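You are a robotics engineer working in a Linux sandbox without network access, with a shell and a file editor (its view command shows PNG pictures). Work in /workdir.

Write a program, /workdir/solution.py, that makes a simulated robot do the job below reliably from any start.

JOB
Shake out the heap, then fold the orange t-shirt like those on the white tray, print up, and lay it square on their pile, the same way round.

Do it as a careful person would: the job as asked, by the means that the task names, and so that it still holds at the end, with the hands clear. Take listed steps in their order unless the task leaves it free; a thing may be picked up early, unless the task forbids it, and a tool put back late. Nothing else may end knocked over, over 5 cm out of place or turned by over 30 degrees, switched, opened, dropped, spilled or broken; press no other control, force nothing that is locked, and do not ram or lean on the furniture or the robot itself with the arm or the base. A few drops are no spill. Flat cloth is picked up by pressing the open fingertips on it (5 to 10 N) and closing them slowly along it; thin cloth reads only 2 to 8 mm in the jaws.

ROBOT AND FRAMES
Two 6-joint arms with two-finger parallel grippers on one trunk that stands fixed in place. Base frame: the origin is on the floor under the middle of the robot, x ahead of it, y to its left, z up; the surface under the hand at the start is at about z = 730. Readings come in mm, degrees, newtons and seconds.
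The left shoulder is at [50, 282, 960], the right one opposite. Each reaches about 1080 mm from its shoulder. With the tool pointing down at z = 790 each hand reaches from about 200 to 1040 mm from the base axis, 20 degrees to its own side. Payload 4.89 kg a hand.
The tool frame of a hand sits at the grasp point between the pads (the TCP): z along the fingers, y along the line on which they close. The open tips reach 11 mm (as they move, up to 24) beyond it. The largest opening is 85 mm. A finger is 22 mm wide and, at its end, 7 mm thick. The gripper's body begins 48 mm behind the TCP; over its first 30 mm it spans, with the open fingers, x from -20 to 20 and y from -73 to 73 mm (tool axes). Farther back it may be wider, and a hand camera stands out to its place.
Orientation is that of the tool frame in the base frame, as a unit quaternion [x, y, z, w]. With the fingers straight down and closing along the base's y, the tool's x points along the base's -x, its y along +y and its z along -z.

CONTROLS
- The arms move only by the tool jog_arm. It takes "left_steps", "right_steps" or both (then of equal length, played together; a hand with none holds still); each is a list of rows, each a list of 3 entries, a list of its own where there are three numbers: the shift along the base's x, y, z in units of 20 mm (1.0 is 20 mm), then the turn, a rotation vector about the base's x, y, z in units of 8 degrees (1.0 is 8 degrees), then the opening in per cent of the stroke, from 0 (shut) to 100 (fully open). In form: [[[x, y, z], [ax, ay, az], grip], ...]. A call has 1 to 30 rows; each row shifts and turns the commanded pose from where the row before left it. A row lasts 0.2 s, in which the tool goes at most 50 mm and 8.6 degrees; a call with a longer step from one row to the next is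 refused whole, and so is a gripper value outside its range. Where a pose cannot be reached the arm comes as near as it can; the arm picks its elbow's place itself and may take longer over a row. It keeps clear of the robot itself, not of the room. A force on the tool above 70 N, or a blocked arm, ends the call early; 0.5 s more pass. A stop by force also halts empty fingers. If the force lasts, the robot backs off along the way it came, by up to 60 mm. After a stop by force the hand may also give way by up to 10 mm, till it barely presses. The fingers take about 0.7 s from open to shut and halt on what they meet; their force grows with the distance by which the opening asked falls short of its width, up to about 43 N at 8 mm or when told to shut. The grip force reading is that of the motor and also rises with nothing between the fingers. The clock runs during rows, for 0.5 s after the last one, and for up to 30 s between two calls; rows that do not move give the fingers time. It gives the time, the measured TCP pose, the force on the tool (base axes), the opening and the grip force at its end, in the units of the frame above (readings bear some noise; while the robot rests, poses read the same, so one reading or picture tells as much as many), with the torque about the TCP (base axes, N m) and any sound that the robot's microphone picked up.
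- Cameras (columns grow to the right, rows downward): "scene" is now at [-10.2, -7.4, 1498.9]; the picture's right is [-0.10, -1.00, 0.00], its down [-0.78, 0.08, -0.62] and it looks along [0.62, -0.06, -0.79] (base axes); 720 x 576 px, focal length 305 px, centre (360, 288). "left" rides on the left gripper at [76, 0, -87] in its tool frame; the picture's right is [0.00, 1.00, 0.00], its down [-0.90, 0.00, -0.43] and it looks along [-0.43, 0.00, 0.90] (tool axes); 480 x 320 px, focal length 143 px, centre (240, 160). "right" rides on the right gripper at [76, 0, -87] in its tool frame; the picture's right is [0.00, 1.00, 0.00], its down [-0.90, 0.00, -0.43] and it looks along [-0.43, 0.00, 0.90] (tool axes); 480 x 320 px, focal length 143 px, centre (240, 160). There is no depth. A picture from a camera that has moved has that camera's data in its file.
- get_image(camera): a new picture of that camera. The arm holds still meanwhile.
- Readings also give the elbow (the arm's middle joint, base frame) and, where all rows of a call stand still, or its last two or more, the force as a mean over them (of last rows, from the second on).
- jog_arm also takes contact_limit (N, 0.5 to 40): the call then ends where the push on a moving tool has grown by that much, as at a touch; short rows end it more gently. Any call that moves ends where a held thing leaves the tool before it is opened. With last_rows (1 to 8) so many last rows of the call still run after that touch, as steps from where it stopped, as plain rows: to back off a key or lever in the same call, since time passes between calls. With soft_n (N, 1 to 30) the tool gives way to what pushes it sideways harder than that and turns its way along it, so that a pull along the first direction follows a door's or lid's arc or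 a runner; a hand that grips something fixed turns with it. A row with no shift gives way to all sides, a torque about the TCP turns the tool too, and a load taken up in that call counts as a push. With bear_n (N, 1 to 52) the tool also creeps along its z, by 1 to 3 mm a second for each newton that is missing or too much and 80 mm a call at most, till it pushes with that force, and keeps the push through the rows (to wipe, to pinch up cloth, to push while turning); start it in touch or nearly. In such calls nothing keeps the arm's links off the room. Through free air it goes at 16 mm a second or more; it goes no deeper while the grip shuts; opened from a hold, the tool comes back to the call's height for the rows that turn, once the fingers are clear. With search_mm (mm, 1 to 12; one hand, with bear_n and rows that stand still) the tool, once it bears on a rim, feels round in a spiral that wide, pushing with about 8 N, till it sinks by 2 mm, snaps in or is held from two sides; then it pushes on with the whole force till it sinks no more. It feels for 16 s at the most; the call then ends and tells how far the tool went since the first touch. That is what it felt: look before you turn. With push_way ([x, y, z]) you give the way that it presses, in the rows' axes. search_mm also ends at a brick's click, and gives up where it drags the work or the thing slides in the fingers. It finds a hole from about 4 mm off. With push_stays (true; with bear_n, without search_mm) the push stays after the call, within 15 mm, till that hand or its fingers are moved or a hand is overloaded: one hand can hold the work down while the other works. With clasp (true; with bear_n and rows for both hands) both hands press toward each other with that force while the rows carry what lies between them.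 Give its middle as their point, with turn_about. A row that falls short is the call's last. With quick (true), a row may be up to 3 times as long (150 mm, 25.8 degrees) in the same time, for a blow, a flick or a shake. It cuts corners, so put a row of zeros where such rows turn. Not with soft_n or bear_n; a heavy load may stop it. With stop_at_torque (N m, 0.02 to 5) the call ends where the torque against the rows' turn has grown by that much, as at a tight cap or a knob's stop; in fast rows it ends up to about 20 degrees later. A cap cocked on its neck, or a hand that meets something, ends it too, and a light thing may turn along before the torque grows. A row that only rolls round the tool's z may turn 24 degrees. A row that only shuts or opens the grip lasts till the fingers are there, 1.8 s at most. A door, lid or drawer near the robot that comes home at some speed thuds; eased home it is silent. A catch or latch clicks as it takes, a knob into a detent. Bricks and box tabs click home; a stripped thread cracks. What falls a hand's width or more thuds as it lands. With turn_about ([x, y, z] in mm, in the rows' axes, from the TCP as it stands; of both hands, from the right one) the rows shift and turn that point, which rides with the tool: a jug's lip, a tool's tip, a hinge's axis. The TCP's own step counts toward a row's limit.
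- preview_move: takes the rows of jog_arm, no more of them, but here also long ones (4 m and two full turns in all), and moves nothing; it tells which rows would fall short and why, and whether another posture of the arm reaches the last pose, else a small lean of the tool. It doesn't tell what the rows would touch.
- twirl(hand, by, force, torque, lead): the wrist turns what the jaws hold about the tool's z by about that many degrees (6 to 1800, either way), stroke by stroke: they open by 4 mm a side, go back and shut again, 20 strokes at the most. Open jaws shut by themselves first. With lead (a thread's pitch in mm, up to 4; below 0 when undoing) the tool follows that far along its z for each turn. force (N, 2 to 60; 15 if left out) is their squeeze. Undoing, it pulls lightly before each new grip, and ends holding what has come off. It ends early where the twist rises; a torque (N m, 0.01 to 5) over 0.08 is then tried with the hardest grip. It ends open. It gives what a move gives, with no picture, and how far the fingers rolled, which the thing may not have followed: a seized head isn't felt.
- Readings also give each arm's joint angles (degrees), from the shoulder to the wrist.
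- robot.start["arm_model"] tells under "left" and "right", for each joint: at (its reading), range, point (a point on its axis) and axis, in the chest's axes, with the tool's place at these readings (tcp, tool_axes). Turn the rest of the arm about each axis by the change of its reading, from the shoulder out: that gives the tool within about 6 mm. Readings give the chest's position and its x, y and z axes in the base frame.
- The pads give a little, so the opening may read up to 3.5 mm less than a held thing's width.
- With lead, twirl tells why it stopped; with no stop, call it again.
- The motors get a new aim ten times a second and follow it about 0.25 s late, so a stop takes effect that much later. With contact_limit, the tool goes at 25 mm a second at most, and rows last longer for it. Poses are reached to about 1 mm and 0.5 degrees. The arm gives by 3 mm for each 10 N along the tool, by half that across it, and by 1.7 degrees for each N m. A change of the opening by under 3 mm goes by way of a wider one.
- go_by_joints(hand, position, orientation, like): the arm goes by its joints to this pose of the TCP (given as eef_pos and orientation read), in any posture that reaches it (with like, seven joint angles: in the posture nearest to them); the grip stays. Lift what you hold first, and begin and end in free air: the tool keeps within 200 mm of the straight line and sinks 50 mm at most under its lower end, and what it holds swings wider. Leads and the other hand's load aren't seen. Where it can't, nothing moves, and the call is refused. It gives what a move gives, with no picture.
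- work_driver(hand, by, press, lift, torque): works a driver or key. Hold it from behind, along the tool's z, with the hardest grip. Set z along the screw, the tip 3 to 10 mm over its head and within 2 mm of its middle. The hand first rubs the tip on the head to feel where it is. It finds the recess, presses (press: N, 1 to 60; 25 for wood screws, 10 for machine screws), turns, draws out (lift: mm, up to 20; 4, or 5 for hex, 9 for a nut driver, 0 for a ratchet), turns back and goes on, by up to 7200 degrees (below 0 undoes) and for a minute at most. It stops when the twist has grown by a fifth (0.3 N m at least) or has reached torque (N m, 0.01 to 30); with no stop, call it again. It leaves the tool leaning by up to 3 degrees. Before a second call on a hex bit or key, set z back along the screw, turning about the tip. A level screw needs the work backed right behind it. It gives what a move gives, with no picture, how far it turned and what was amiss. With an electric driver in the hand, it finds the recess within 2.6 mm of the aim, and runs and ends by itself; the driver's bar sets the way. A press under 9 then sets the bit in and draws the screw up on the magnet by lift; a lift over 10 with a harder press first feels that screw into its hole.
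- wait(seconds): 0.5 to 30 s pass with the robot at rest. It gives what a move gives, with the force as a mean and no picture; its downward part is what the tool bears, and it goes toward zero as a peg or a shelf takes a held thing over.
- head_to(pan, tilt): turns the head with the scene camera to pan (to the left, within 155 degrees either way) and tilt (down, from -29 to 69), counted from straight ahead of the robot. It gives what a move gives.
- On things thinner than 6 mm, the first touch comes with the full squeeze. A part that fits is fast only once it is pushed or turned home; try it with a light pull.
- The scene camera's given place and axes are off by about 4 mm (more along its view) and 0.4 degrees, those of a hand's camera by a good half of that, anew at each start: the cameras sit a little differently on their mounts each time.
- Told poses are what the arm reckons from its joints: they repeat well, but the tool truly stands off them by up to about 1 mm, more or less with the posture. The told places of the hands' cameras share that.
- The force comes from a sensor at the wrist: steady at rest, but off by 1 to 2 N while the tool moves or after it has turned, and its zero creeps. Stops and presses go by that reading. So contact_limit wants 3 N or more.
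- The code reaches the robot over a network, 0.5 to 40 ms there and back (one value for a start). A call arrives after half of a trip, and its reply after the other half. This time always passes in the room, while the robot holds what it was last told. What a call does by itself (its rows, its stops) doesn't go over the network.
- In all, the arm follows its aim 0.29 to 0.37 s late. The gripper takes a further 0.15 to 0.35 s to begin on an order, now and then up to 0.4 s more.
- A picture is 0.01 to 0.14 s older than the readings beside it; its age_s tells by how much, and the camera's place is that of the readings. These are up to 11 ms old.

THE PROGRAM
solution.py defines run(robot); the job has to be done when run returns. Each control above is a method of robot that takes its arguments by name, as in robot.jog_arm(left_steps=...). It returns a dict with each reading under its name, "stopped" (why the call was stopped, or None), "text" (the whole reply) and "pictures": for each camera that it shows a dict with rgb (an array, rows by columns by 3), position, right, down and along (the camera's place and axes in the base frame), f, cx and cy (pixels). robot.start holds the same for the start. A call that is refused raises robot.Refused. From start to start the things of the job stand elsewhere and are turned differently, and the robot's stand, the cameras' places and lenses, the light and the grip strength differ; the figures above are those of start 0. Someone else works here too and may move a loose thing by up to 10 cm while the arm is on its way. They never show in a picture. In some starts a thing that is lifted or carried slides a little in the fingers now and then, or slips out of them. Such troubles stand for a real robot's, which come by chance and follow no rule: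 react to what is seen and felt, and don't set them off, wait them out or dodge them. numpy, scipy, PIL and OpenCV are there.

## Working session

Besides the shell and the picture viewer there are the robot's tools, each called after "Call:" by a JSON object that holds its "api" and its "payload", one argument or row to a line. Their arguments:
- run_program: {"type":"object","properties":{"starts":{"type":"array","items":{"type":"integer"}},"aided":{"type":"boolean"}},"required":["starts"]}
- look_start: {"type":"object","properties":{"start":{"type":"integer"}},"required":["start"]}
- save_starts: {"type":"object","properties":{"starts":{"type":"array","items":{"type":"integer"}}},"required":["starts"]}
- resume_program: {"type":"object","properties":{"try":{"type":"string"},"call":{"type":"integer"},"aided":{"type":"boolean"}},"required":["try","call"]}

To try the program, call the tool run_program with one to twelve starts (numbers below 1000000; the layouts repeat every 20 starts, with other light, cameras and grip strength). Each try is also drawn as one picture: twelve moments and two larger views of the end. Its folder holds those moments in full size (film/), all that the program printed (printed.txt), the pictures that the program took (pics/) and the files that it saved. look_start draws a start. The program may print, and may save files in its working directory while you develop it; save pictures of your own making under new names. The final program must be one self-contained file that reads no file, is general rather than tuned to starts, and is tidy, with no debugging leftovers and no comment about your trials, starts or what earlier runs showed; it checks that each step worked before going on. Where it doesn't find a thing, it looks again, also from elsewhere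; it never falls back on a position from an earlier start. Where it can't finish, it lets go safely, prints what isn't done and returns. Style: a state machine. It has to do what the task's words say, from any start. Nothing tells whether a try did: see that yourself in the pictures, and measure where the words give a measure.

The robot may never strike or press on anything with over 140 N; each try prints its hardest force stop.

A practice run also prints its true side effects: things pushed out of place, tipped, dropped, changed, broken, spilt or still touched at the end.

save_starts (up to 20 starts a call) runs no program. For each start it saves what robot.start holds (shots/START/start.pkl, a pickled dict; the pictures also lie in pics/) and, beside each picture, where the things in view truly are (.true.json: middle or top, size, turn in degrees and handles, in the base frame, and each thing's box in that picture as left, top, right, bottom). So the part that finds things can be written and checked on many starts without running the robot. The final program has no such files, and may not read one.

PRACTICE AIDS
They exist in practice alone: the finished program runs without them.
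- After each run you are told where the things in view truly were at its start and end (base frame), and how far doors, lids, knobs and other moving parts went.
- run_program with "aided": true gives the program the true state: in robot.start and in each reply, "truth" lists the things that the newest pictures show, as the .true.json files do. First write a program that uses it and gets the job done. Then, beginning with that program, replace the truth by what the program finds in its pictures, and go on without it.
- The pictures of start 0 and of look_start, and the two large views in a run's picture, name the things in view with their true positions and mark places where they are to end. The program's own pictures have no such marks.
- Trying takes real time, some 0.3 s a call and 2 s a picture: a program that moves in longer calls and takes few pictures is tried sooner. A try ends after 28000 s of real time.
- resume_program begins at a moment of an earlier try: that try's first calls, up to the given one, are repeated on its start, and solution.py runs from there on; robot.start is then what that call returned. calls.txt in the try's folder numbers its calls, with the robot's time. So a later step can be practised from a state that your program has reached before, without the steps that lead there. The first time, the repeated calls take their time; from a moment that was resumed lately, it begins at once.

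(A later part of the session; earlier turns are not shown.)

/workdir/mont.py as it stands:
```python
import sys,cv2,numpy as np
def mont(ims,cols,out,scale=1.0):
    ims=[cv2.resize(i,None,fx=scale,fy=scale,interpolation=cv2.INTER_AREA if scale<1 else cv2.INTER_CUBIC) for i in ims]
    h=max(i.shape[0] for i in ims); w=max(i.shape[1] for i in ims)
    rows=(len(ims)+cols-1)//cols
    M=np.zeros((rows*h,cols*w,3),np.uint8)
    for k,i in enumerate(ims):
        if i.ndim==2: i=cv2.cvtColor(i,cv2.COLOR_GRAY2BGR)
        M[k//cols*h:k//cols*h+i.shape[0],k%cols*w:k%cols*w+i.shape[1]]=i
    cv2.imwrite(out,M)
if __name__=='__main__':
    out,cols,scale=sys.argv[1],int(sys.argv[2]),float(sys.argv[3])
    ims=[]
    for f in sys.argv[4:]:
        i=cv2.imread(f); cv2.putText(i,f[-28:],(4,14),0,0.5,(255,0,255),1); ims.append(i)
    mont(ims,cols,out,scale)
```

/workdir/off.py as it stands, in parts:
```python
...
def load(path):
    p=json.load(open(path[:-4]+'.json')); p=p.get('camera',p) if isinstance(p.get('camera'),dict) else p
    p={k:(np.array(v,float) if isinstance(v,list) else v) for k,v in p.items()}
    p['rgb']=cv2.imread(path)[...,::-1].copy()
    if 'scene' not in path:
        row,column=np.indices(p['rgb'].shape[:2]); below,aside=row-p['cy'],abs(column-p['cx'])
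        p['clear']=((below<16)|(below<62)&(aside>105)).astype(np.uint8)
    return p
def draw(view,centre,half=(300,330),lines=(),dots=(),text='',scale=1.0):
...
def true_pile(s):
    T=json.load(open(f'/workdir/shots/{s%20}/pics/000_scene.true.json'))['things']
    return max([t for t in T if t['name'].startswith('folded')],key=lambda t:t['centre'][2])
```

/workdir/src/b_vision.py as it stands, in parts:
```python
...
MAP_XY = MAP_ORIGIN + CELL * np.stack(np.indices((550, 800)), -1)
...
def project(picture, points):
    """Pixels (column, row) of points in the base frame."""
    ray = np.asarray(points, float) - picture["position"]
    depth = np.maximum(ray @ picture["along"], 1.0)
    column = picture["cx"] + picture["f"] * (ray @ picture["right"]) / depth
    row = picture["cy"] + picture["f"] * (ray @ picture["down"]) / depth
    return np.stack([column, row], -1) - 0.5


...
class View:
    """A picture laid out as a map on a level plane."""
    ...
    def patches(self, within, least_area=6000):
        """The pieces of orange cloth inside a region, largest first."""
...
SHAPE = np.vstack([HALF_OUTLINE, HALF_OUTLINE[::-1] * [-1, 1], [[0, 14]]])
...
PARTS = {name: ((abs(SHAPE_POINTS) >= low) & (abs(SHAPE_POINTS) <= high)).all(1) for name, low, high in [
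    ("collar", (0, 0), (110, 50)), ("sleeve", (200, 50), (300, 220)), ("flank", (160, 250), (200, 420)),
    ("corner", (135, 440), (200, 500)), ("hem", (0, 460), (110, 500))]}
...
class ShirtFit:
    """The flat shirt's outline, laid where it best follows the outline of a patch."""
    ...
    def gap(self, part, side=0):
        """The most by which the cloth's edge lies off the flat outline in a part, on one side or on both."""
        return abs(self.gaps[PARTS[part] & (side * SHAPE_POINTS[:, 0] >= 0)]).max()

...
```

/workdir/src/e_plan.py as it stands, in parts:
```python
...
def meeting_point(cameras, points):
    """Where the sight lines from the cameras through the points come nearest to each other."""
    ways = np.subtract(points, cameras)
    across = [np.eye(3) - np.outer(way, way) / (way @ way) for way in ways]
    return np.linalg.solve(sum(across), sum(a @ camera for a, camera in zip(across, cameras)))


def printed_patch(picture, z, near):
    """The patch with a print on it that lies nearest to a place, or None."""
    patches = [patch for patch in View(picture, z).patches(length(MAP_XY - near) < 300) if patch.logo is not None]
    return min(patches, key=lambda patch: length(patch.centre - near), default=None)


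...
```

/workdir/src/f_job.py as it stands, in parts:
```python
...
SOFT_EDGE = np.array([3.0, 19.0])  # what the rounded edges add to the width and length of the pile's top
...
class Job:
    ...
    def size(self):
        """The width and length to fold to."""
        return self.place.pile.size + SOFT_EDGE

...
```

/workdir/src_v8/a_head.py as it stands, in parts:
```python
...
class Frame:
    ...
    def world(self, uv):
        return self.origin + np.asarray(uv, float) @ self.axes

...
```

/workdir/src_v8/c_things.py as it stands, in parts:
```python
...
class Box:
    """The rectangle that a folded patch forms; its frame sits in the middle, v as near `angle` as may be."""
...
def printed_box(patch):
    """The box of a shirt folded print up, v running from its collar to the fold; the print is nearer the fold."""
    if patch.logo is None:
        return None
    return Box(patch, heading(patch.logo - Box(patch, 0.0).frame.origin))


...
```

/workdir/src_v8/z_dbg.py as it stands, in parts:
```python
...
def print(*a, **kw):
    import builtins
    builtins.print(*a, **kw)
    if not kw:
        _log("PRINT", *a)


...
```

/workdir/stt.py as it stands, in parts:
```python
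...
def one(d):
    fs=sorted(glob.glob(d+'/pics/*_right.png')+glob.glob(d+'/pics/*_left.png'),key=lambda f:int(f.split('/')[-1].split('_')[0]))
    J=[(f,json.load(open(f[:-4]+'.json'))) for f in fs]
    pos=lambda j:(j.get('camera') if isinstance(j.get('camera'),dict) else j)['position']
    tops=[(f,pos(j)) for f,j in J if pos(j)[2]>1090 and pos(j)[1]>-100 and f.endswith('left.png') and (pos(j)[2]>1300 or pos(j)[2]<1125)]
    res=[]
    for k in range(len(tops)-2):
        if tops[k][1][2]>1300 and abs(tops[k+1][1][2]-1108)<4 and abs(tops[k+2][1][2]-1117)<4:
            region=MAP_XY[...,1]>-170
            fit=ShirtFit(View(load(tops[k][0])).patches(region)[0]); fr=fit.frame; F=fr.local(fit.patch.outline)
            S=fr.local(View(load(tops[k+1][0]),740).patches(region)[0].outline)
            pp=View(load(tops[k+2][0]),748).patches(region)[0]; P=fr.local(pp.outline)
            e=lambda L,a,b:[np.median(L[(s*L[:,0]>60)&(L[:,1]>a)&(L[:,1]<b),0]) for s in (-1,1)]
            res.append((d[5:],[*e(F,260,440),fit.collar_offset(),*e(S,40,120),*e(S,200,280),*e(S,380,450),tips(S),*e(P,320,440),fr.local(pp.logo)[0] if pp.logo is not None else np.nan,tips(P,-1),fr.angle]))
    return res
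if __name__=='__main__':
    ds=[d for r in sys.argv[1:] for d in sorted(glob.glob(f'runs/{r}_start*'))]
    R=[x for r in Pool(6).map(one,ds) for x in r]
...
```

Call:
{"api": "run_program", "payload": {
  "starts": [112,113,114,115,116,117,118,119,130,141,146,147]
}}

```text
start 112: the program ran to its end; ended at 294 s after 157 calls; force stops 0; side effects: none; picture: runs/041_start112/film.png
truly, at the start (base frame, mm): orange club t-shirt middle [574.0, 20.0, 765.0], its own corners (two of the hem, then the upper outer ends) [[493.0, 25.0, 732.0], [569.0, 43.0, 731.0], [591.0, -78.0, 731.0], [513.0, 93.0, 733.0]], the middle of its top edge [665.0, -33.0, 731.0], 17% lying open; folded orange t-shirt middle [392.0, -327.0, 786.0], turned -108.0 degrees; folded orange t-shirt middle [392.0, -338.0, 765.0], turned -107.0 degrees; folded orange t-shirt middle [399.0, -332.0, 744.0], turned -110.0 degrees; white shirt tray middle [395.0, -331.0, 735.0], turned -109.0 degrees
truly, at the end (base frame, mm): orange club t-shirt middle [387.0, -325.0, 809.0], its own corners (two of the hem, then the upper outer ends) [[493.0, -301.0, 802.0], [442.0, -401.0, 813.0], [406.0, -365.0, 801.0], [442.0, -261.0, 805.0]], the middle of its top edge [509.0, -367.0, 793.0], 30% lying open; folded orange t-shirt middle [392.0, -327.0, 786.0], turned -108.0 degrees; folded orange t-shirt middle [392.0, -338.0, 765.0], turned -107.0 degrees; folded orange t-shirt middle [399.0, -332.0, 744.0], turned -110.0 degrees; white shirt tray middle [395.0, -331.0, 735.0], turned -109.0 degrees
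Done: the shirt is folded and lies square on the pile.

start 113: the program ran to its end; ended at 409 s after 226 calls; force stops 0; side effects: none; picture: runs/041_start113/film.png
truly, at the start (base frame, mm): orange club t-shirt middle [574.0, 20.0, 765.0], its own corners (two of the hem, then the upper outer ends) [[493.0, 25.0, 732.0], [569.0, 43.0, 731.0], [591.0, -78.0, 731.0], [513.0, 93.0, 733.0]], the middle of its top edge [665.0, -33.0, 731.0], 17% lying open; folded orange t-shirt middle [417.0, -303.0, 786.0], turned -62.0 degrees; folded orange t-shirt middle [423.0, -308.0, 765.0], turned -61.0 degrees; folded orange t-shirt middle [425.0, -300.0, 744.0], turned -63.0 degrees; white shirt tray middle [422.0, -303.0, 735.0], turned -62.0 degrees; gray shirt tote middle [830.0, -453.0, 772.0], turned 90.0 degrees
truly, at the end (base frame, mm): orange club t-shirt middle [419.0, -302.0, 808.0], its own corners (two of the hem, then the upper outer ends) [[465.0, -182.0, 802.0], [514.0, -319.0, 811.0], [486.0, -340.0, 813.0], [408.0, -240.0, 804.0]], the middle of its top edge [523.0, -234.0, 789.0], 31% lying open; folded orange t-shirt middle [417.0, -303.0, 786.0], turned -62.0 degrees; folded orange t-shirt middle [423.0, -308.0, 765.0], turned -61.0 degrees; folded orange t-shirt middle [425.0, -300.0, 744.0], turned -63.0 degrees; white shirt tray middle [422.0, -303.0, 735.0], turned -62.0 degrees
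Done: the shirt is folded and lies square on the pile.

start 114: the program ran to its end; ended at 244 s after 136 calls; force stops 0; side effects: none; picture: runs/041_start114/film.png
truly, at the start (base frame, mm): orange club t-shirt middle [556.0, 0.0, 765.0], its own corners (two of the hem, then the upper outer ends) [[637.0, -5.0, 732.0], [561.0, -23.0, 731.0], [539.0, 98.0, 731.0], [617.0, -73.0, 733.0]], the middle of its top edge [465.0, 53.0, 731.0], 17% lying open; folded orange t-shirt middle [403.0, -377.0, 786.0], turned -83.0 degrees; folded orange t-shirt middle [410.0, -378.0, 765.0], turned -82.0 degrees; folded orange t-shirt middle [415.0, -372.0, 744.0], turned -85.0 degrees; white shirt tray middle [408.0, -380.0, 735.0], turned -84.0 degrees; gray shirt tote middle [800.0, -451.0, 772.0], turned 101.0 degrees
truly, at the end (base frame, mm): orange club t-shirt middle [398.0, -380.0, 810.0], its own corners (two of the hem, then the upper outer ends) [[490.0, -329.0, 807.0], [498.0, -398.0, 803.0], [417.0, -444.0, 812.0], [411.0, -323.0, 810.0]], the middle of its top edge [525.0, -366.0, 792.0], 27% lying open; folded orange t-shirt middle [403.0, -377.0, 786.0], turned -83.0 degrees; folded orange t-shirt middle [410.0, -378.0, 765.0], turned -82.0 degrees; folded orange t-shirt middle [415.0, -372.0, 744.0], turned -85.0 degrees; white shirt tray middle [408.0, -380.0, 735.0], turned -84.0 degrees
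Done: the shirt is folded and lies square on the pile.

start 115: the program ran to its end; ended at 258 s after 139 calls; force stops 0; side effects: none; picture: runs/041_start115/film.png
truly, at the start (base frame, mm): orange club t-shirt middle [674.0, 20.0, 765.0], its own corners (two of the hem, then the upper outer ends) [[593.0, 25.0, 732.0], [669.0, 43.0, 731.0], [691.0, -78.0, 731.0], [613.0, 93.0, 733.0]], the middle of its top edge [765.0, -33.0, 731.0], 17% lying open; folded orange t-shirt middle [524.0, -366.0, 786.0], turned -83.0 degrees; folded orange t-shirt middle [531.0, -367.0, 765.0], turned -81.0 degrees; folded orange t-shirt middle [536.0, -361.0, 744.0], turned -84.0 degrees; white shirt tray middle [529.0, -369.0, 735.0], turned -83.0 degrees
truly, at the end (base frame, mm): orange club t-shirt middle [508.0, -369.0, 808.0], its own corners (two of the hem, then the upper outer ends) [[581.0, -274.0, 806.0], [596.0, -422.0, 808.0], [552.0, -391.0, 801.0], [535.0, -308.0, 815.0]], the middle of its top edge [640.0, -357.0, 798.0], 31% lying open; folded orange t-shirt middle [524.0, -366.0, 786.0], turned -83.0 degrees; folded orange t-shirt middle [531.0, -367.0, 765.0], turned -81.0 degrees; folded orange t-shirt middle [536.0, -361.0, 744.0], turned -84.0 degrees; white shirt tray middle [529.0, -369.0, 735.0], turned -83.0 degrees
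Done: the shirt is folded and lies square on the pile.

start 116: the program ran to its end; ended at 255 s after 137 calls; force stops 0; side effects: none; picture: runs/041_start116/film.png
truly, at the start (base frame, mm): orange club t-shirt middle [574.0, 20.0, 765.0], its own corners (two of the hem, then the upper outer ends) [[493.0, 25.0, 732.0], [569.0, 43.0, 731.0], [591.0, -78.0, 731.0], [513.0, 93.0, 733.0]], the middle of its top edge [665.0, -33.0, 731.0], 17% lying open; folded orange t-shirt middle [404.0, -380.0, 786.0], turned -111.0 degrees; folded orange t-shirt middle [403.0, -389.0, 765.0], turned -110.0 degrees; folded orange t-shirt middle [411.0, -383.0, 744.0], turned -112.0 degrees; white shirt tray middle [407.0, -384.0, 735.0], turned -111.0 degrees
truly, at the end (base frame, mm): orange club t-shirt middle [402.0, -383.0, 808.0], its own corners (two of the hem, then the upper outer ends) [[517.0, -361.0, 809.0], [475.0, -462.0, 805.0], [421.0, -435.0, 804.0], [431.0, -424.0, 820.0]], the middle of its top edge [516.0, -430.0, 795.0], 29% lying open; folded orange t-shirt middle [403.0, -380.0, 786.0], turned -111.0 degrees; folded orange t-shirt middle [403.0, -389.0, 765.0], turned -110.0 degrees; folded orange t-shirt middle [411.0, -383.0, 744.0], turned -112.0 degrees; white shirt tray middle [407.0, -384.0, 735.0], turned -111.0 degrees
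Done: the shirt is folded and lies square on the pile.

start 117: the program ran to its end; ended at 258 s after 142 calls; force stops 0; side effects: none; picture: runs/041_start117/film.png
truly, at the start (base frame, mm): orange club t-shirt middle [556.0, 0.0, 765.0], its own corners (two of the hem, then the upper outer ends) [[637.0, -5.0, 732.0], [561.0, -23.0, 731.0], [539.0, 98.0, 731.0], [617.0, -73.0, 733.0]], the middle of its top edge [465.0, 53.0, 731.0], 17% lying open; folded orange t-shirt middle [416.0, -385.0, 786.0], turned -75.0 degrees; folded orange t-shirt middle [422.0, -386.0, 765.0], turned -74.0 degrees; folded orange t-shirt middle [426.0, -378.0, 744.0], turned -76.0 degrees; white shirt tray middle [421.0, -387.0, 735.0], turned -75.0 degrees
truly, at the end (base frame, mm): orange club t-shirt middle [403.0, -391.0, 810.0], its own corners (two of the hem, then the upper outer ends) [[473.0, -328.0, 807.0], [490.0, -430.0, 815.0], [447.0, -438.0, 805.0], [399.0, -359.0, 814.0]], the middle of its top edge [529.0, -352.0, 799.0], 30% lying open; folded orange t-shirt middle [416.0, -385.0, 786.0], turned -75.0 degrees; folded orange t-shirt middle [422.0, -386.0, 765.0], turned -74.0 degrees; folded orange t-shirt middle [426.0, -378.0, 744.0], turned -76.0 degrees; white shirt tray middle [421.0, -387.0, 735.0], turned -75.0 degrees
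Done: the shirt is folded and lies square on the pile.

start 118: the program ran to its end; ended at 256 s after 137 calls; force stops 0; side effects: none; picture: runs/041_start118/film.png
truly, at the start (base frame, mm): orange club t-shirt middle [556.0, 0.0, 765.0], its own corners (two of the hem, then the upper outer ends) [[637.0, -5.0, 732.0], [561.0, -23.0, 731.0], [539.0, 98.0, 731.0], [617.0, -73.0, 733.0]], the middle of its top edge [465.0, 53.0, 731.0], 17% lying open; folded orange t-shirt middle [413.0, -262.0, 786.0], turned -107.0 degrees; folded orange t-shirt middle [413.0, -274.0, 765.0], turned -106.0 degrees; folded orange t-shirt middle [420.0, -268.0, 744.0], turned -108.0 degrees; white shirt tray middle [417.0, -266.0, 735.0], turned -107.0 degrees; gray shirt tote middle [796.0, -465.0, 772.0], turned 103.0 degrees
truly, at the end (base frame, mm): orange club t-shirt middle [401.0, -258.0, 809.0], its own corners (two of the hem, then the upper outer ends) [[486.0, -238.0, 805.0], [461.0, -337.0, 810.0], [409.0, -310.0, 806.0], [436.0, -232.0, 804.0]], the middle of its top edge [529.0, -301.0, 796.0], 30% lying open; folded orange t-shirt middle [413.0, -262.0, 786.0], turned -107.0 degrees; folded orange t-shirt middle [413.0, -274.0, 765.0], turned -106.0 degrees; folded orange t-shirt middle [420.0, -268.0, 744.0], turned -108.0 degrees; white shirt tray middle [417.0, -266.0, 735.0], turned -107.0 degrees
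Done: the shirt is folded and lies square on the pile.

start 119: the program ran to its end; ended at 278 s after 153 calls; force stops 0; side effects: none; picture: runs/041_start119/film.png
truly, at the start (base frame, mm): orange club t-shirt middle [556.0, 0.0, 765.0], its own corners (two of the hem, then the upper outer ends) [[637.0, -5.0, 732.0], [561.0, -23.0, 731.0], [539.0, 98.0, 731.0], [617.0, -73.0, 733.0]], the middle of its top edge [465.0, 53.0, 731.0], 17% lying open; folded orange t-shirt middle [419.0, -250.0, 786.0], turned -75.0 degrees; folded orange t-shirt middle [425.0, -251.0, 765.0], turned -74.0 degrees; folded orange t-shirt middle [429.0, -243.0, 744.0], turned -76.0 degrees; white shirt tray middle [424.0, -252.0, 735.0], turned -75.0 degrees
truly, at the end (base frame, mm): orange club t-shirt middle [409.0, -260.0, 808.0], its own corners (two of the hem, then the upper outer ends) [[460.0, -173.0, 809.0], [496.0, -284.0, 813.0], [450.0, -260.0, 802.0], [474.0, -270.0, 815.0]], the middle of its top edge [537.0, -228.0, 798.0], 30% lying open; folded orange t-shirt middle [419.0, -250.0, 786.0], turned -75.0 degrees; folded orange t-shirt middle [425.0, -251.0, 765.0], turned -74.0 degrees; folded orange t-shirt middle [429.0, -243.0, 744.0], turned -76.0 degrees; white shirt tray middle [424.0, -252.0, 735.0], turned -75.0 degrees
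Done: the shirt is folded and lies square on the pile.

start 130: the program ran to its end; ended at 246 s after 137 calls; force stops 0; side effects: none; picture: runs/041_start130/film.png
truly, at the start (base frame, mm): orange club t-shirt middle [574.0, 20.0, 765.0], its own corners (two of the hem, then the upper outer ends) [[493.0, 25.0, 732.0], [569.0, 43.0, 731.0], [591.0, -78.0, 731.0], [513.0, 93.0, 733.0]], the middle of its top edge [665.0, -33.0, 731.0], 17% lying open; folded orange t-shirt middle [398.0, -358.0, 786.0], turned -107.0 degrees; folded orange t-shirt middle [399.0, -371.0, 765.0], turned -105.0 degrees; folded orange t-shirt middle [406.0, -364.0, 744.0], turned -108.0 degrees; white shirt tray middle [402.0, -362.0, 735.0], turned -107.0 degrees
truly, at the end (base frame, mm): orange club t-shirt middle [394.0, -360.0, 809.0], its own corners (two of the hem, then the upper outer ends) [[481.0, -335.0, 811.0], [446.0, -430.0, 809.0], [416.0, -398.0, 802.0], [444.0, -347.0, 804.0]], the middle of its top edge [516.0, -396.0, 791.0], 29% lying open; folded orange t-shirt middle [398.0, -358.0, 786.0], turned -107.0 degrees; folded orange t-shirt middle [399.0, -371.0, 765.0], turned -105.0 degrees; folded orange t-shirt middle [406.0, -364.0, 744.0], turned -108.0 degrees; white shirt tray middle [402.0, -362.0, 735.0], turned -107.0 degrees
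Done: the shirt is folded and lies square on the pile.

start 141: the program ran to its end; ended at 253 s after 137 calls; force stops 0; side effects: none; picture: runs/041_start141/film.png
truly, at the start (base frame, mm): orange club t-shirt middle [556.0, 0.0, 765.0], its own corners (two of the hem, then the upper outer ends) [[637.0, -5.0, 732.0], [561.0, -23.0, 731.0], [539.0, 98.0, 731.0], [617.0, -73.0, 733.0]], the middle of its top edge [465.0, 53.0, 731.0], 17% lying open; folded orange t-shirt middle [359.0, -380.0, 786.0], turned -89.0 degrees; folded orange t-shirt middle [365.0, -385.0, 765.0], turned -88.0 degrees; folded orange t-shirt middle [367.0, -381.0, 744.0], turned -91.0 degrees; white shirt tray middle [364.0, -383.0, 735.0], turned -90.0 degrees; gray shirt tote middle [794.0, -455.0, 772.0], turned 70.0 degrees
truly, at the end (base frame, mm): orange club t-shirt middle [341.0, -381.0, 809.0], its own corners (two of the hem, then the upper outer ends) [[425.0, -334.0, 806.0], [423.0, -432.0, 808.0], [372.0, -414.0, 805.0], [375.0, -323.0, 809.0]], the middle of its top edge [474.0, -384.0, 798.0], 30% lying open; folded orange t-shirt middle [359.0, -380.0, 786.0], turned -89.0 degrees; folded orange t-shirt middle [365.0, -385.0, 765.0], turned -88.0 degrees; folded orange t-shirt middle [367.0, -381.0, 744.0], turned -91.0 degrees; white shirt tray middle [364.0, -383.0, 735.0], turned -90.0 degrees
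Done: the shirt is folded and lies square on the pile.

start 146: the program ran to its end; ended at 256 s after 137 calls; force stops 0; side effects: none; picture: runs/041_start146/film.png
truly, at the start (base frame, mm): orange club t-shirt middle [574.0, 20.0, 765.0], its own corners (two of the hem, then the upper outer ends) [[493.0, 25.0, 732.0], [569.0, 43.0, 731.0], [591.0, -78.0, 731.0], [513.0, 93.0, 733.0]], the middle of its top edge [665.0, -33.0, 731.0], 17% lying open; folded orange t-shirt middle [378.0, -304.0, 786.0], turned -82.0 degrees; gray shirt tote middle [806.0, -444.0, 772.0], turned 84.0 degrees; folded orange t-shirt middle [385.0, -305.0, 765.0], turned -81.0 degrees; folded orange t-shirt middle [390.0, -299.0, 744.0], turned -84.0 degrees; white shirt tray middle [383.0, -307.0, 735.0], turned -83.0 degrees
truly, at the end (base frame, mm): orange club t-shirt middle [370.0, -304.0, 809.0], its own corners (two of the hem, then the upper outer ends) [[455.0, -227.0, 805.0], [456.0, -346.0, 814.0], [418.0, -358.0, 805.0], [402.0, -321.0, 809.0]], the middle of its top edge [492.0, -279.0, 797.0], 29% lying open; folded orange t-shirt middle [378.0, -304.0, 786.0], turned -82.0 degrees; folded orange t-shirt middle [385.0, -305.0, 765.0], turned -81.0 degrees; folded orange t-shirt middle [390.0, -299.0, 744.0], turned -84.0 degrees; white shirt tray middle [383.0, -307.0, 735.0], turned -83.0 degrees
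Done: the shirt is folded and lies square on the pile.

start 147: the program ran to its end; ended at 1321 s after 701 calls; force stops 0; side effects: none; picture: runs/041_start147/film.png
truly, at the start (base frame, mm): orange club t-shirt middle [674.0, -80.0, 765.0], its own corners (two of the hem, then the upper outer ends) [[593.0, -75.0, 732.0], [669.0, -57.0, 731.0], [691.0, -178.0, 731.0], [613.0, -7.0, 733.0]], the middle of its top edge [765.0, -133.0, 731.0], 17% lying open; folded orange t-shirt middle [490.0, -389.0, 786.0], turned -70.0 degrees; folded orange t-shirt middle [496.0, -394.0, 765.0], turned -69.0 degrees; folded orange t-shirt middle [500.0, -384.0, 744.0], turned -71.0 degrees; white shirt tray middle [495.0, -390.0, 735.0], turned -70.0 degrees
truly, at the end (base frame, mm): orange club t-shirt middle [477.0, -399.0, 809.0], its own corners (two of the hem, then the upper outer ends) [[530.0, -328.0, 811.0], [569.0, -433.0, 805.0], [539.0, -393.0, 803.0], [507.0, -365.0, 801.0]], the middle of its top edge [604.0, -356.0, 799.0], 31% lying open; folded orange t-shirt middle [490.0, -389.0, 786.0], turned -70.0 degrees; folded orange t-shirt middle [496.0, -394.0, 765.0], turned -69.0 degrees; folded orange t-shirt middle [500.0, -384.0, 744.0], turned -71.0 degrees; white shirt tray middle [495.0, -390.0, 735.0], turned -70.0 degrees
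Done: the shirt is folded and lies square on the pile.
```

```bash
cd /workdir && cmp solution.py final_v9.py; python3 fin.py 041
```

```text
112 size 214 x 242 turn -1.0 out 6 u -109..118 v -127..122 logo 4 23
113 size 215 x 239 turn 0.5 out 6 u -115..110 v -129..114 logo 2 20
114 size 194 x 234 turn 0.0 out 3 u -96..102 v -122..116 logo 5 27
115 size 216 x 247 turn 2.5 out 6 u -114..114 v -118..136 logo 9 30
116 size 214 x 236 turn -2.0 out 5 u -107..117 v -124..116 logo 3 25
117 size 210 x 245 turn 1.0 out 8 u -107..112 v -124..133 logo 1 38
118 size 206 x 243 turn 1.0 out 6 u -115..103 v -122..128 logo -3 27
119 size 212 x 246 turn 1.5 out 7 u -104..120 v -121..131 logo 10 32
130 size 203 x 238 turn 0.0 out 7 u -97..110 v -130..117 logo 8 13
141 size 209 x 249 turn -1.0 out 5 u -102..118 v -114..140 logo 5 40
146 size 216 x 244 turn 0.5 out 7 u -118..107 v -125..129 logo -6 25
147 size 213 x 256 turn 0.5 out 7 u -110..115 v -121..140 logo 9 29
```

View /workdir/v/a.png

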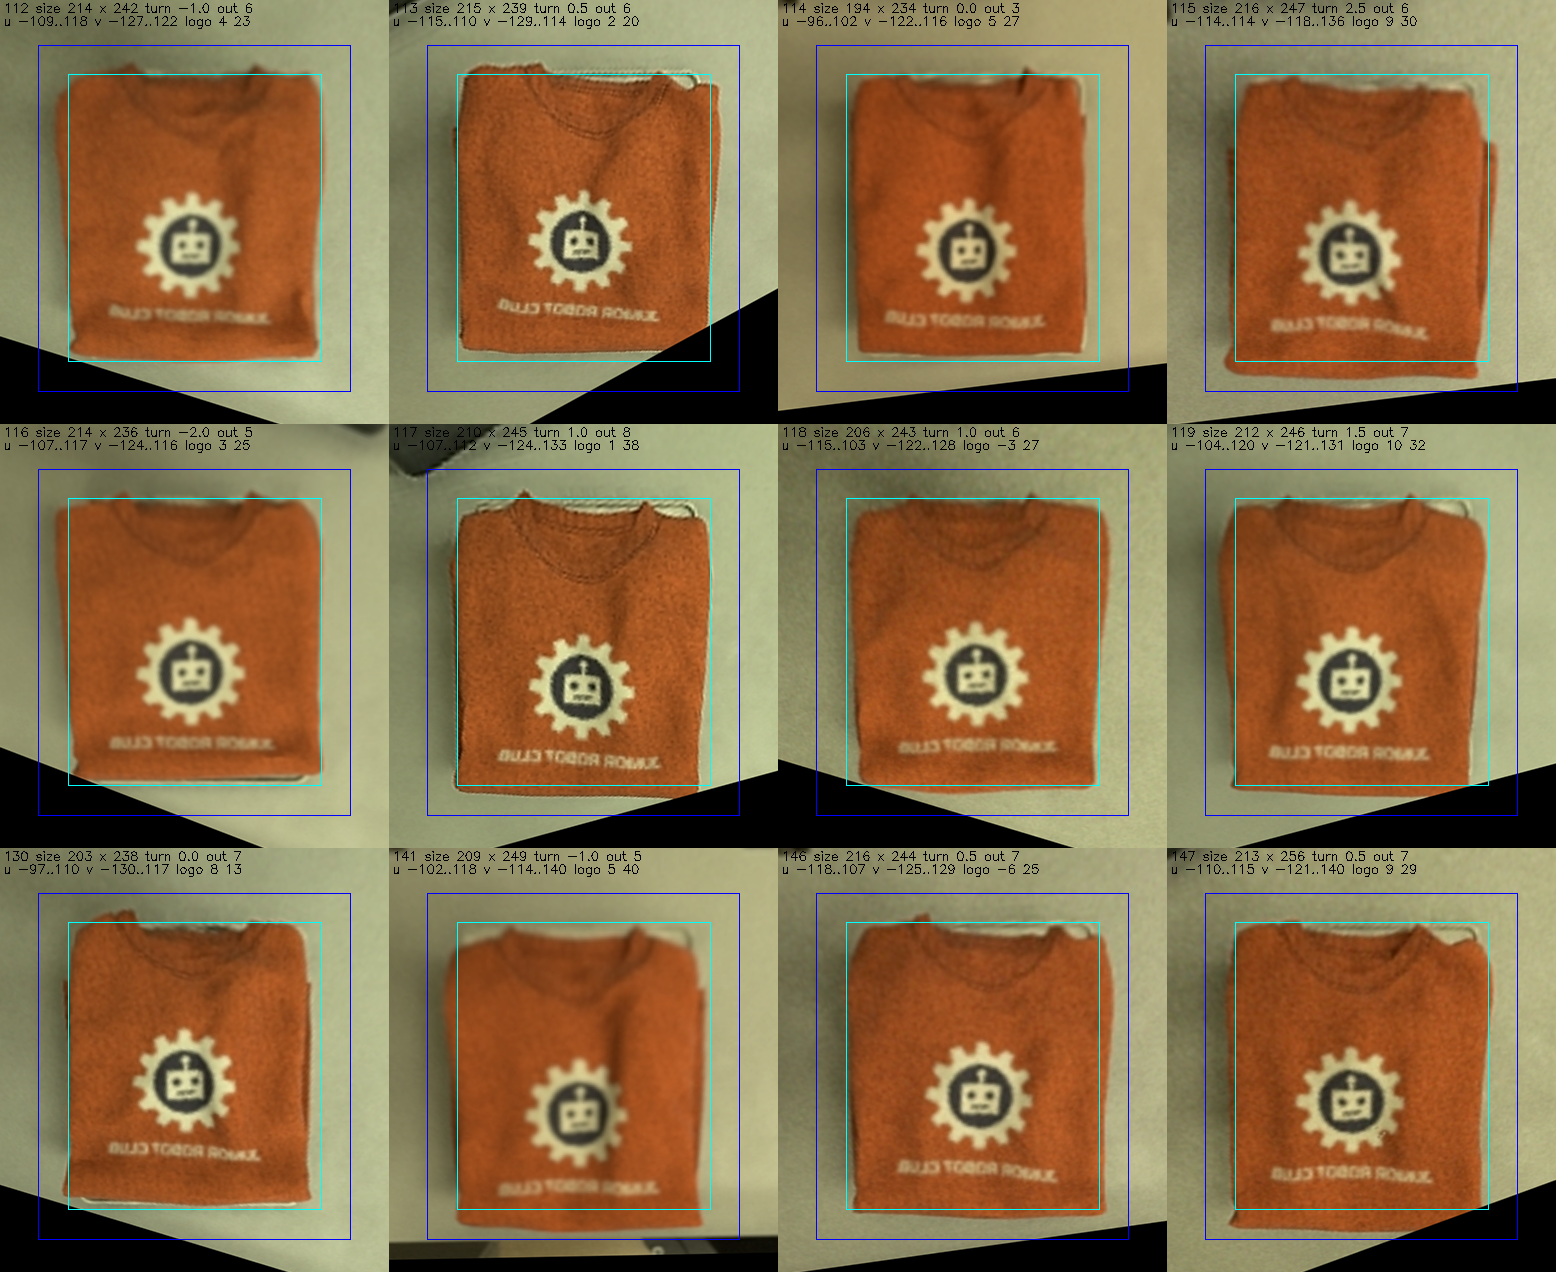

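```bash
cd /workdir && cat > insp.py <<'EOF'
"""insp.py DIR: all top views of the shirt"""
import sys
from off import *
from multiprocessing import Pool
def one(f):
    p=load(f); z=734; v=View(p,z); P=v.patches((MAP_XY[...,1]>-230))
    if not P: return None
    fit=ShirtFit(P[0]); g={n:[int(fit.gap(n,sd)) for sd in (1,-1)] for n in PARTS}
    text='%s h%d ov %.2f A %d logo %d\nco%s sl%s\nfl%s cr%s h%s'%(f.split('/')[-1][:4],p['position'][2],fit.overlap,fit.patch.area/1000,fit.patch.logo is not None,*g.values())
    return draw(v,fit.patch.middle+(25,0),(325,330),[(fit.frame.world(SHAPE),(255,255,0))] if fit.overlap>0.66 else [],(),text.replace(', ',','),0.8)
if __name__=='__main__':
    fs=[]
    for d in sys.argv[1:]:
        for f in sorted(glob.glob(d+'/pics/*_right.png')+glob.glob(d+'/pics/*_left.png'),key=lambda f:int(f.split('/')[-1].split('_')[0]))[2:]:
            j=json.load(open(f[:-4]+'.json')); j=j.get('camera') if isinstance(j.get('camera'),dict) else j
            x,y,z=j['position']
            if j['along'][2]<-0.85 and y>-230 and (abs(z-1353)<6 or abs(z-1164)<4 or (f.endswith('left.png') and (abs(z-1108)<3 or abs(z-1117)<3))): fs.append(f)
    ims=[i for i in Pool(6).map(one,fs) if i is not None]; print(len(ims)); mont(ims,7,'v/a.png',1.0)
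EOF
python3 insp.py runs/041_start147; cat runs/041_start147/printed.txt
```

```text
43
Done: the shirt is folded and lies square on the pile.
```

View /workdir/v/a.png

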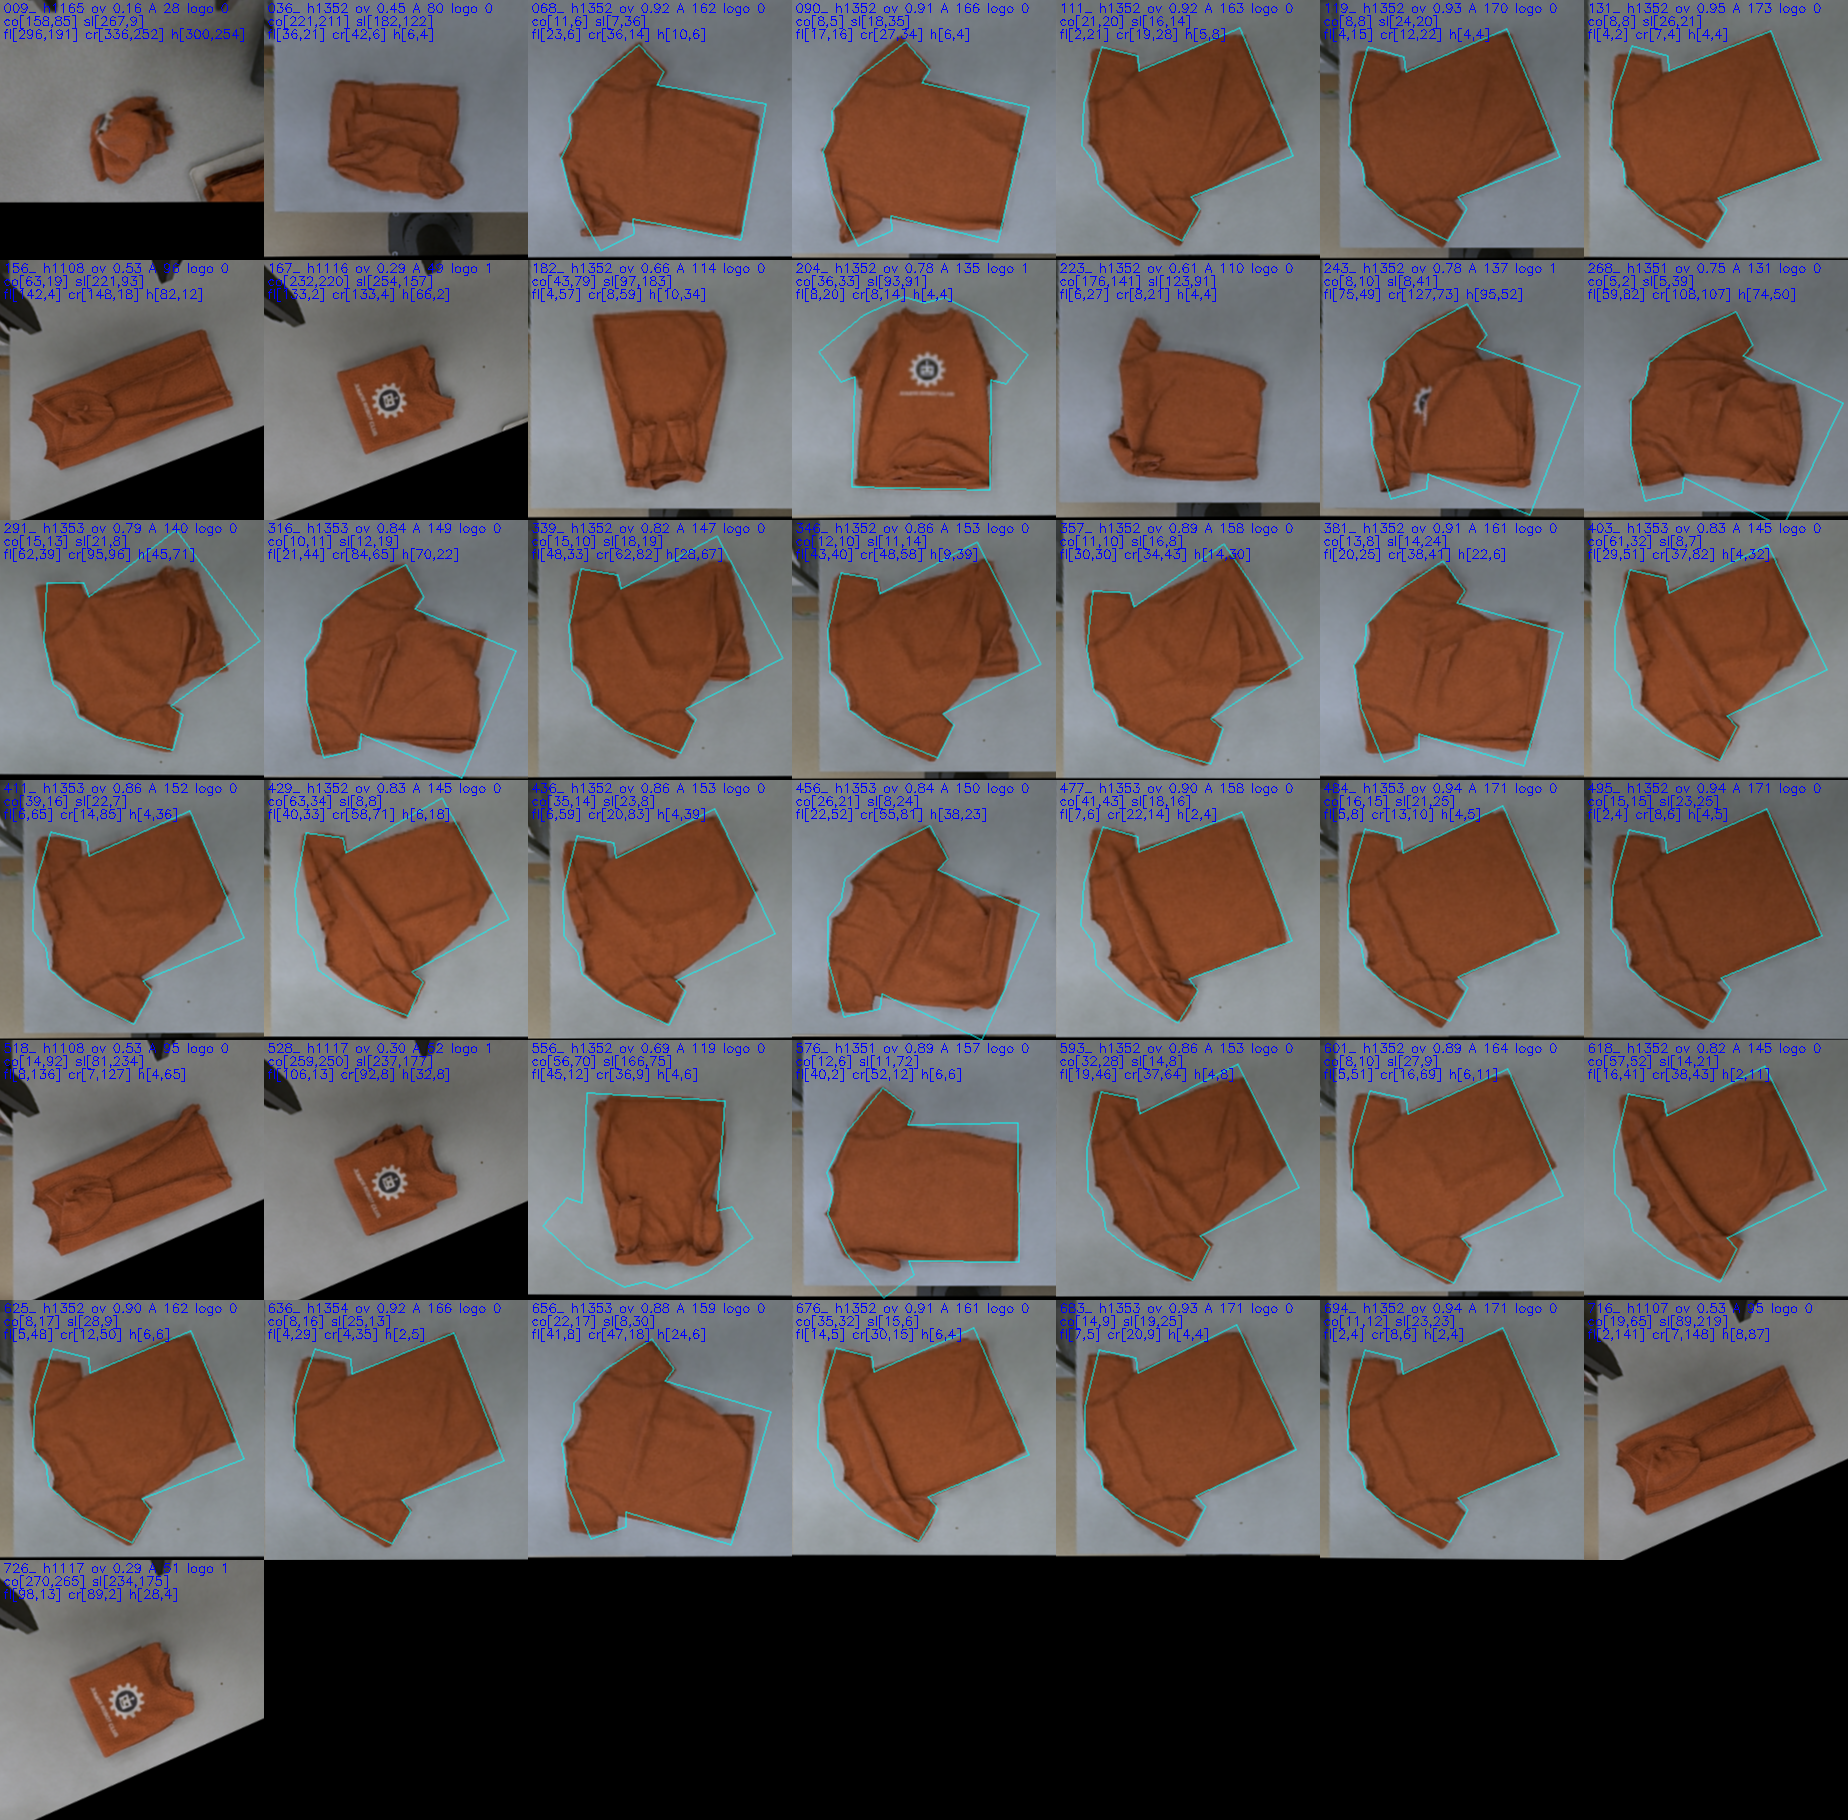

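```bash
cd /workdir && cat > pk.py <<'EOF'
"""pk.py RUN...: the gate values of every packet"""
import sys
from off import *
from multiprocessing import Pool
def one(d):
    fs=sorted(glob.glob(d+'/pics/*_right.png')+glob.glob(d+'/pics/*_left.png'),key=lambda f:int(f.split('/')[-1].split('_')[0]))
    def pos(f):
        j=json.load(open(f[:-4]+'.json')); return (j.get('camera') if isinstance(j.get('camera'),dict) else j)['position']
    s=int(d.split('start')[1]); near=np.array(true_pile(s)['centre'][:2]); R=[f for f in fs if f.endswith('right.png') and int(f.split('/')[-1][:3])>2][:2]
    z=790; P=[load(f) for f in R]; z=meeting_point([p['position'] for p in P],[[*printed_patch(p,z,near).logo,z] for p in P])[2]
    pile=printed_box(printed_patch(P[1],z-8,near)); size=pile.size+SOFT_EDGE; out=[]
    for f in fs:
        x,y,h=pos(f)
        if f.endswith('left.png') and abs(h-1117)<3 and y>-150:
            v=View(load(f),748); pa=v.patches(MAP_XY[...,1]>-200)
            if not pa or pa[0].logo is None: continue
            b=Box(pa[0],110); fc=b.logo[1]+b.size[1]/2-pile.logo[1]-pile.size[1]/2
            e=[*(b.size-size+(0,4))/(17,21),b.logo[0]/14,(fc+16)/22,b.stick_out/14]
            t='%d pile %d x %d z%d  pk %d x %d\nerr %s f %.2f'%(s,*pile.size,z,*b.size,' '.join('%.2f'%k for k in e),b.fill)
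            out.append((t,draw(v,b.frame.origin,(180,180),[(b.corners,(255,255,0))],(),t,1.6)))
    return out
if __name__=='__main__':
    R=[x for r in Pool(6).map(one,[d for r in sys.argv[1:] for d in sorted(glob.glob(f'runs/{r}_start*'))]) for x in r]
    for t,i in R: print(t.replace('\n',' '))
    mont([i for t,i in R],6,'v/a.png',1.0)
EOF
python3 pk.py 025 041
```

```text
100 pile 207 x 225 z790  pk 207 x 239 err -0.15 -0.06 -0.27 -0.08 0.46 f 0.95
101 pile 206 x 224 z794  pk 206 x 229 err -0.14 -0.48 -0.93 -0.81 0.49 f 0.94
102 pile 207 x 225 z792  pk 198 x 244 err -0.66 0.19 -0.06 -0.15 0.51 f 0.96
103 pile 205 x 225 z792  pk 203 x 247 err -0.30 0.32 -0.13 -0.01 0.48 f 0.95
104 pile 206 x 226 z792  pk 202 x 237 err -0.41 -0.19 0.30 -0.34 0.28 f 0.93
105 pile 206 x 225 z792  pk 205 x 237 err -0.25 -0.19 -0.20 -0.46 0.74 f 0.92
106 pile 206 x 225 z793  pk 202 x 246 err -0.41 0.28 -0.52 -0.45 0.38 f 0.93
107 pile 209 x 228 z787  pk 203 x 237 err -0.48 -0.29 -0.23 -0.46 0.55 f 0.94
108 pile 208 x 227 z790  pk 208 x 237 err -0.17 -0.22 -0.10 -0.02 0.27 f 0.95
109 pile 205 x 224 z794  pk 203 x 243 err -0.31 0.19 -0.30 -0.45 0.47 f 0.92
111 pile 206 x 224 z790  pk 204 x 239 err -0.29 0.02 -0.31 -0.01 0.27 f 0.95
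112 pile 207 x 225 z792  pk 202 x 245 err -0.49 0.25 -0.03 -0.22 0.42 f 0.94
113 pile 206 x 225 z786  pk 212 x 234 err 0.17 -0.28 0.27 -0.53 0.79 f 0.94
114 pile 207 x 224 z787  pk 198 x 243 err -0.67 0.16 0.04 -0.02 0.46 f 0.95
115 pile 206 x 226 z792  pk 210 x 245 err 0.07 0.21 0.45 -0.49 0.76 f 0.91
116 pile 207 x 226 z791  pk 209 x 237 err -0.06 -0.19 0.13 -0.43 0.53 f 0.95
117 pile 205 x 224 z789  pk 201 x 249 err -0.45 0.45 -0.20 0.17 0.52 f 0.95
118 pile 205 x 224 z790  pk 202 x 251 err -0.32 0.57 -0.39 0.06 0.39 f 0.95
119 pile 206 x 227 z789  pk 199 x 246 err -0.58 0.22 0.07 -0.08 0.37 f 0.95
130 pile 206 x 225 z786  pk 208 x 241 err -0.08 0.05 -0.04 -0.55 0.70 f 0.91
141 pile 206 x 225 z795  pk 204 x 247 err -0.26 0.36 0.07 0.15 0.61 f 0.94
146 pile 206 x 224 z796  pk 206 x 240 err -0.16 0.07 -0.07 -0.42 0.83 f 0.92
147 pile 206 x 225 z795  pk 204 x 233 err -0.29 -0.34 -0.02 -0.87 1.03 f 0.94
147 pile 206 x 225 z795  pk 205 x 245 err -0.24 0.25 0.10 -0.57 1.37 f 0.89
147 pile 206 x 225 z795  pk 202 x 247 err -0.40 0.34 -0.00 -0.52 0.73 f 0.92
```

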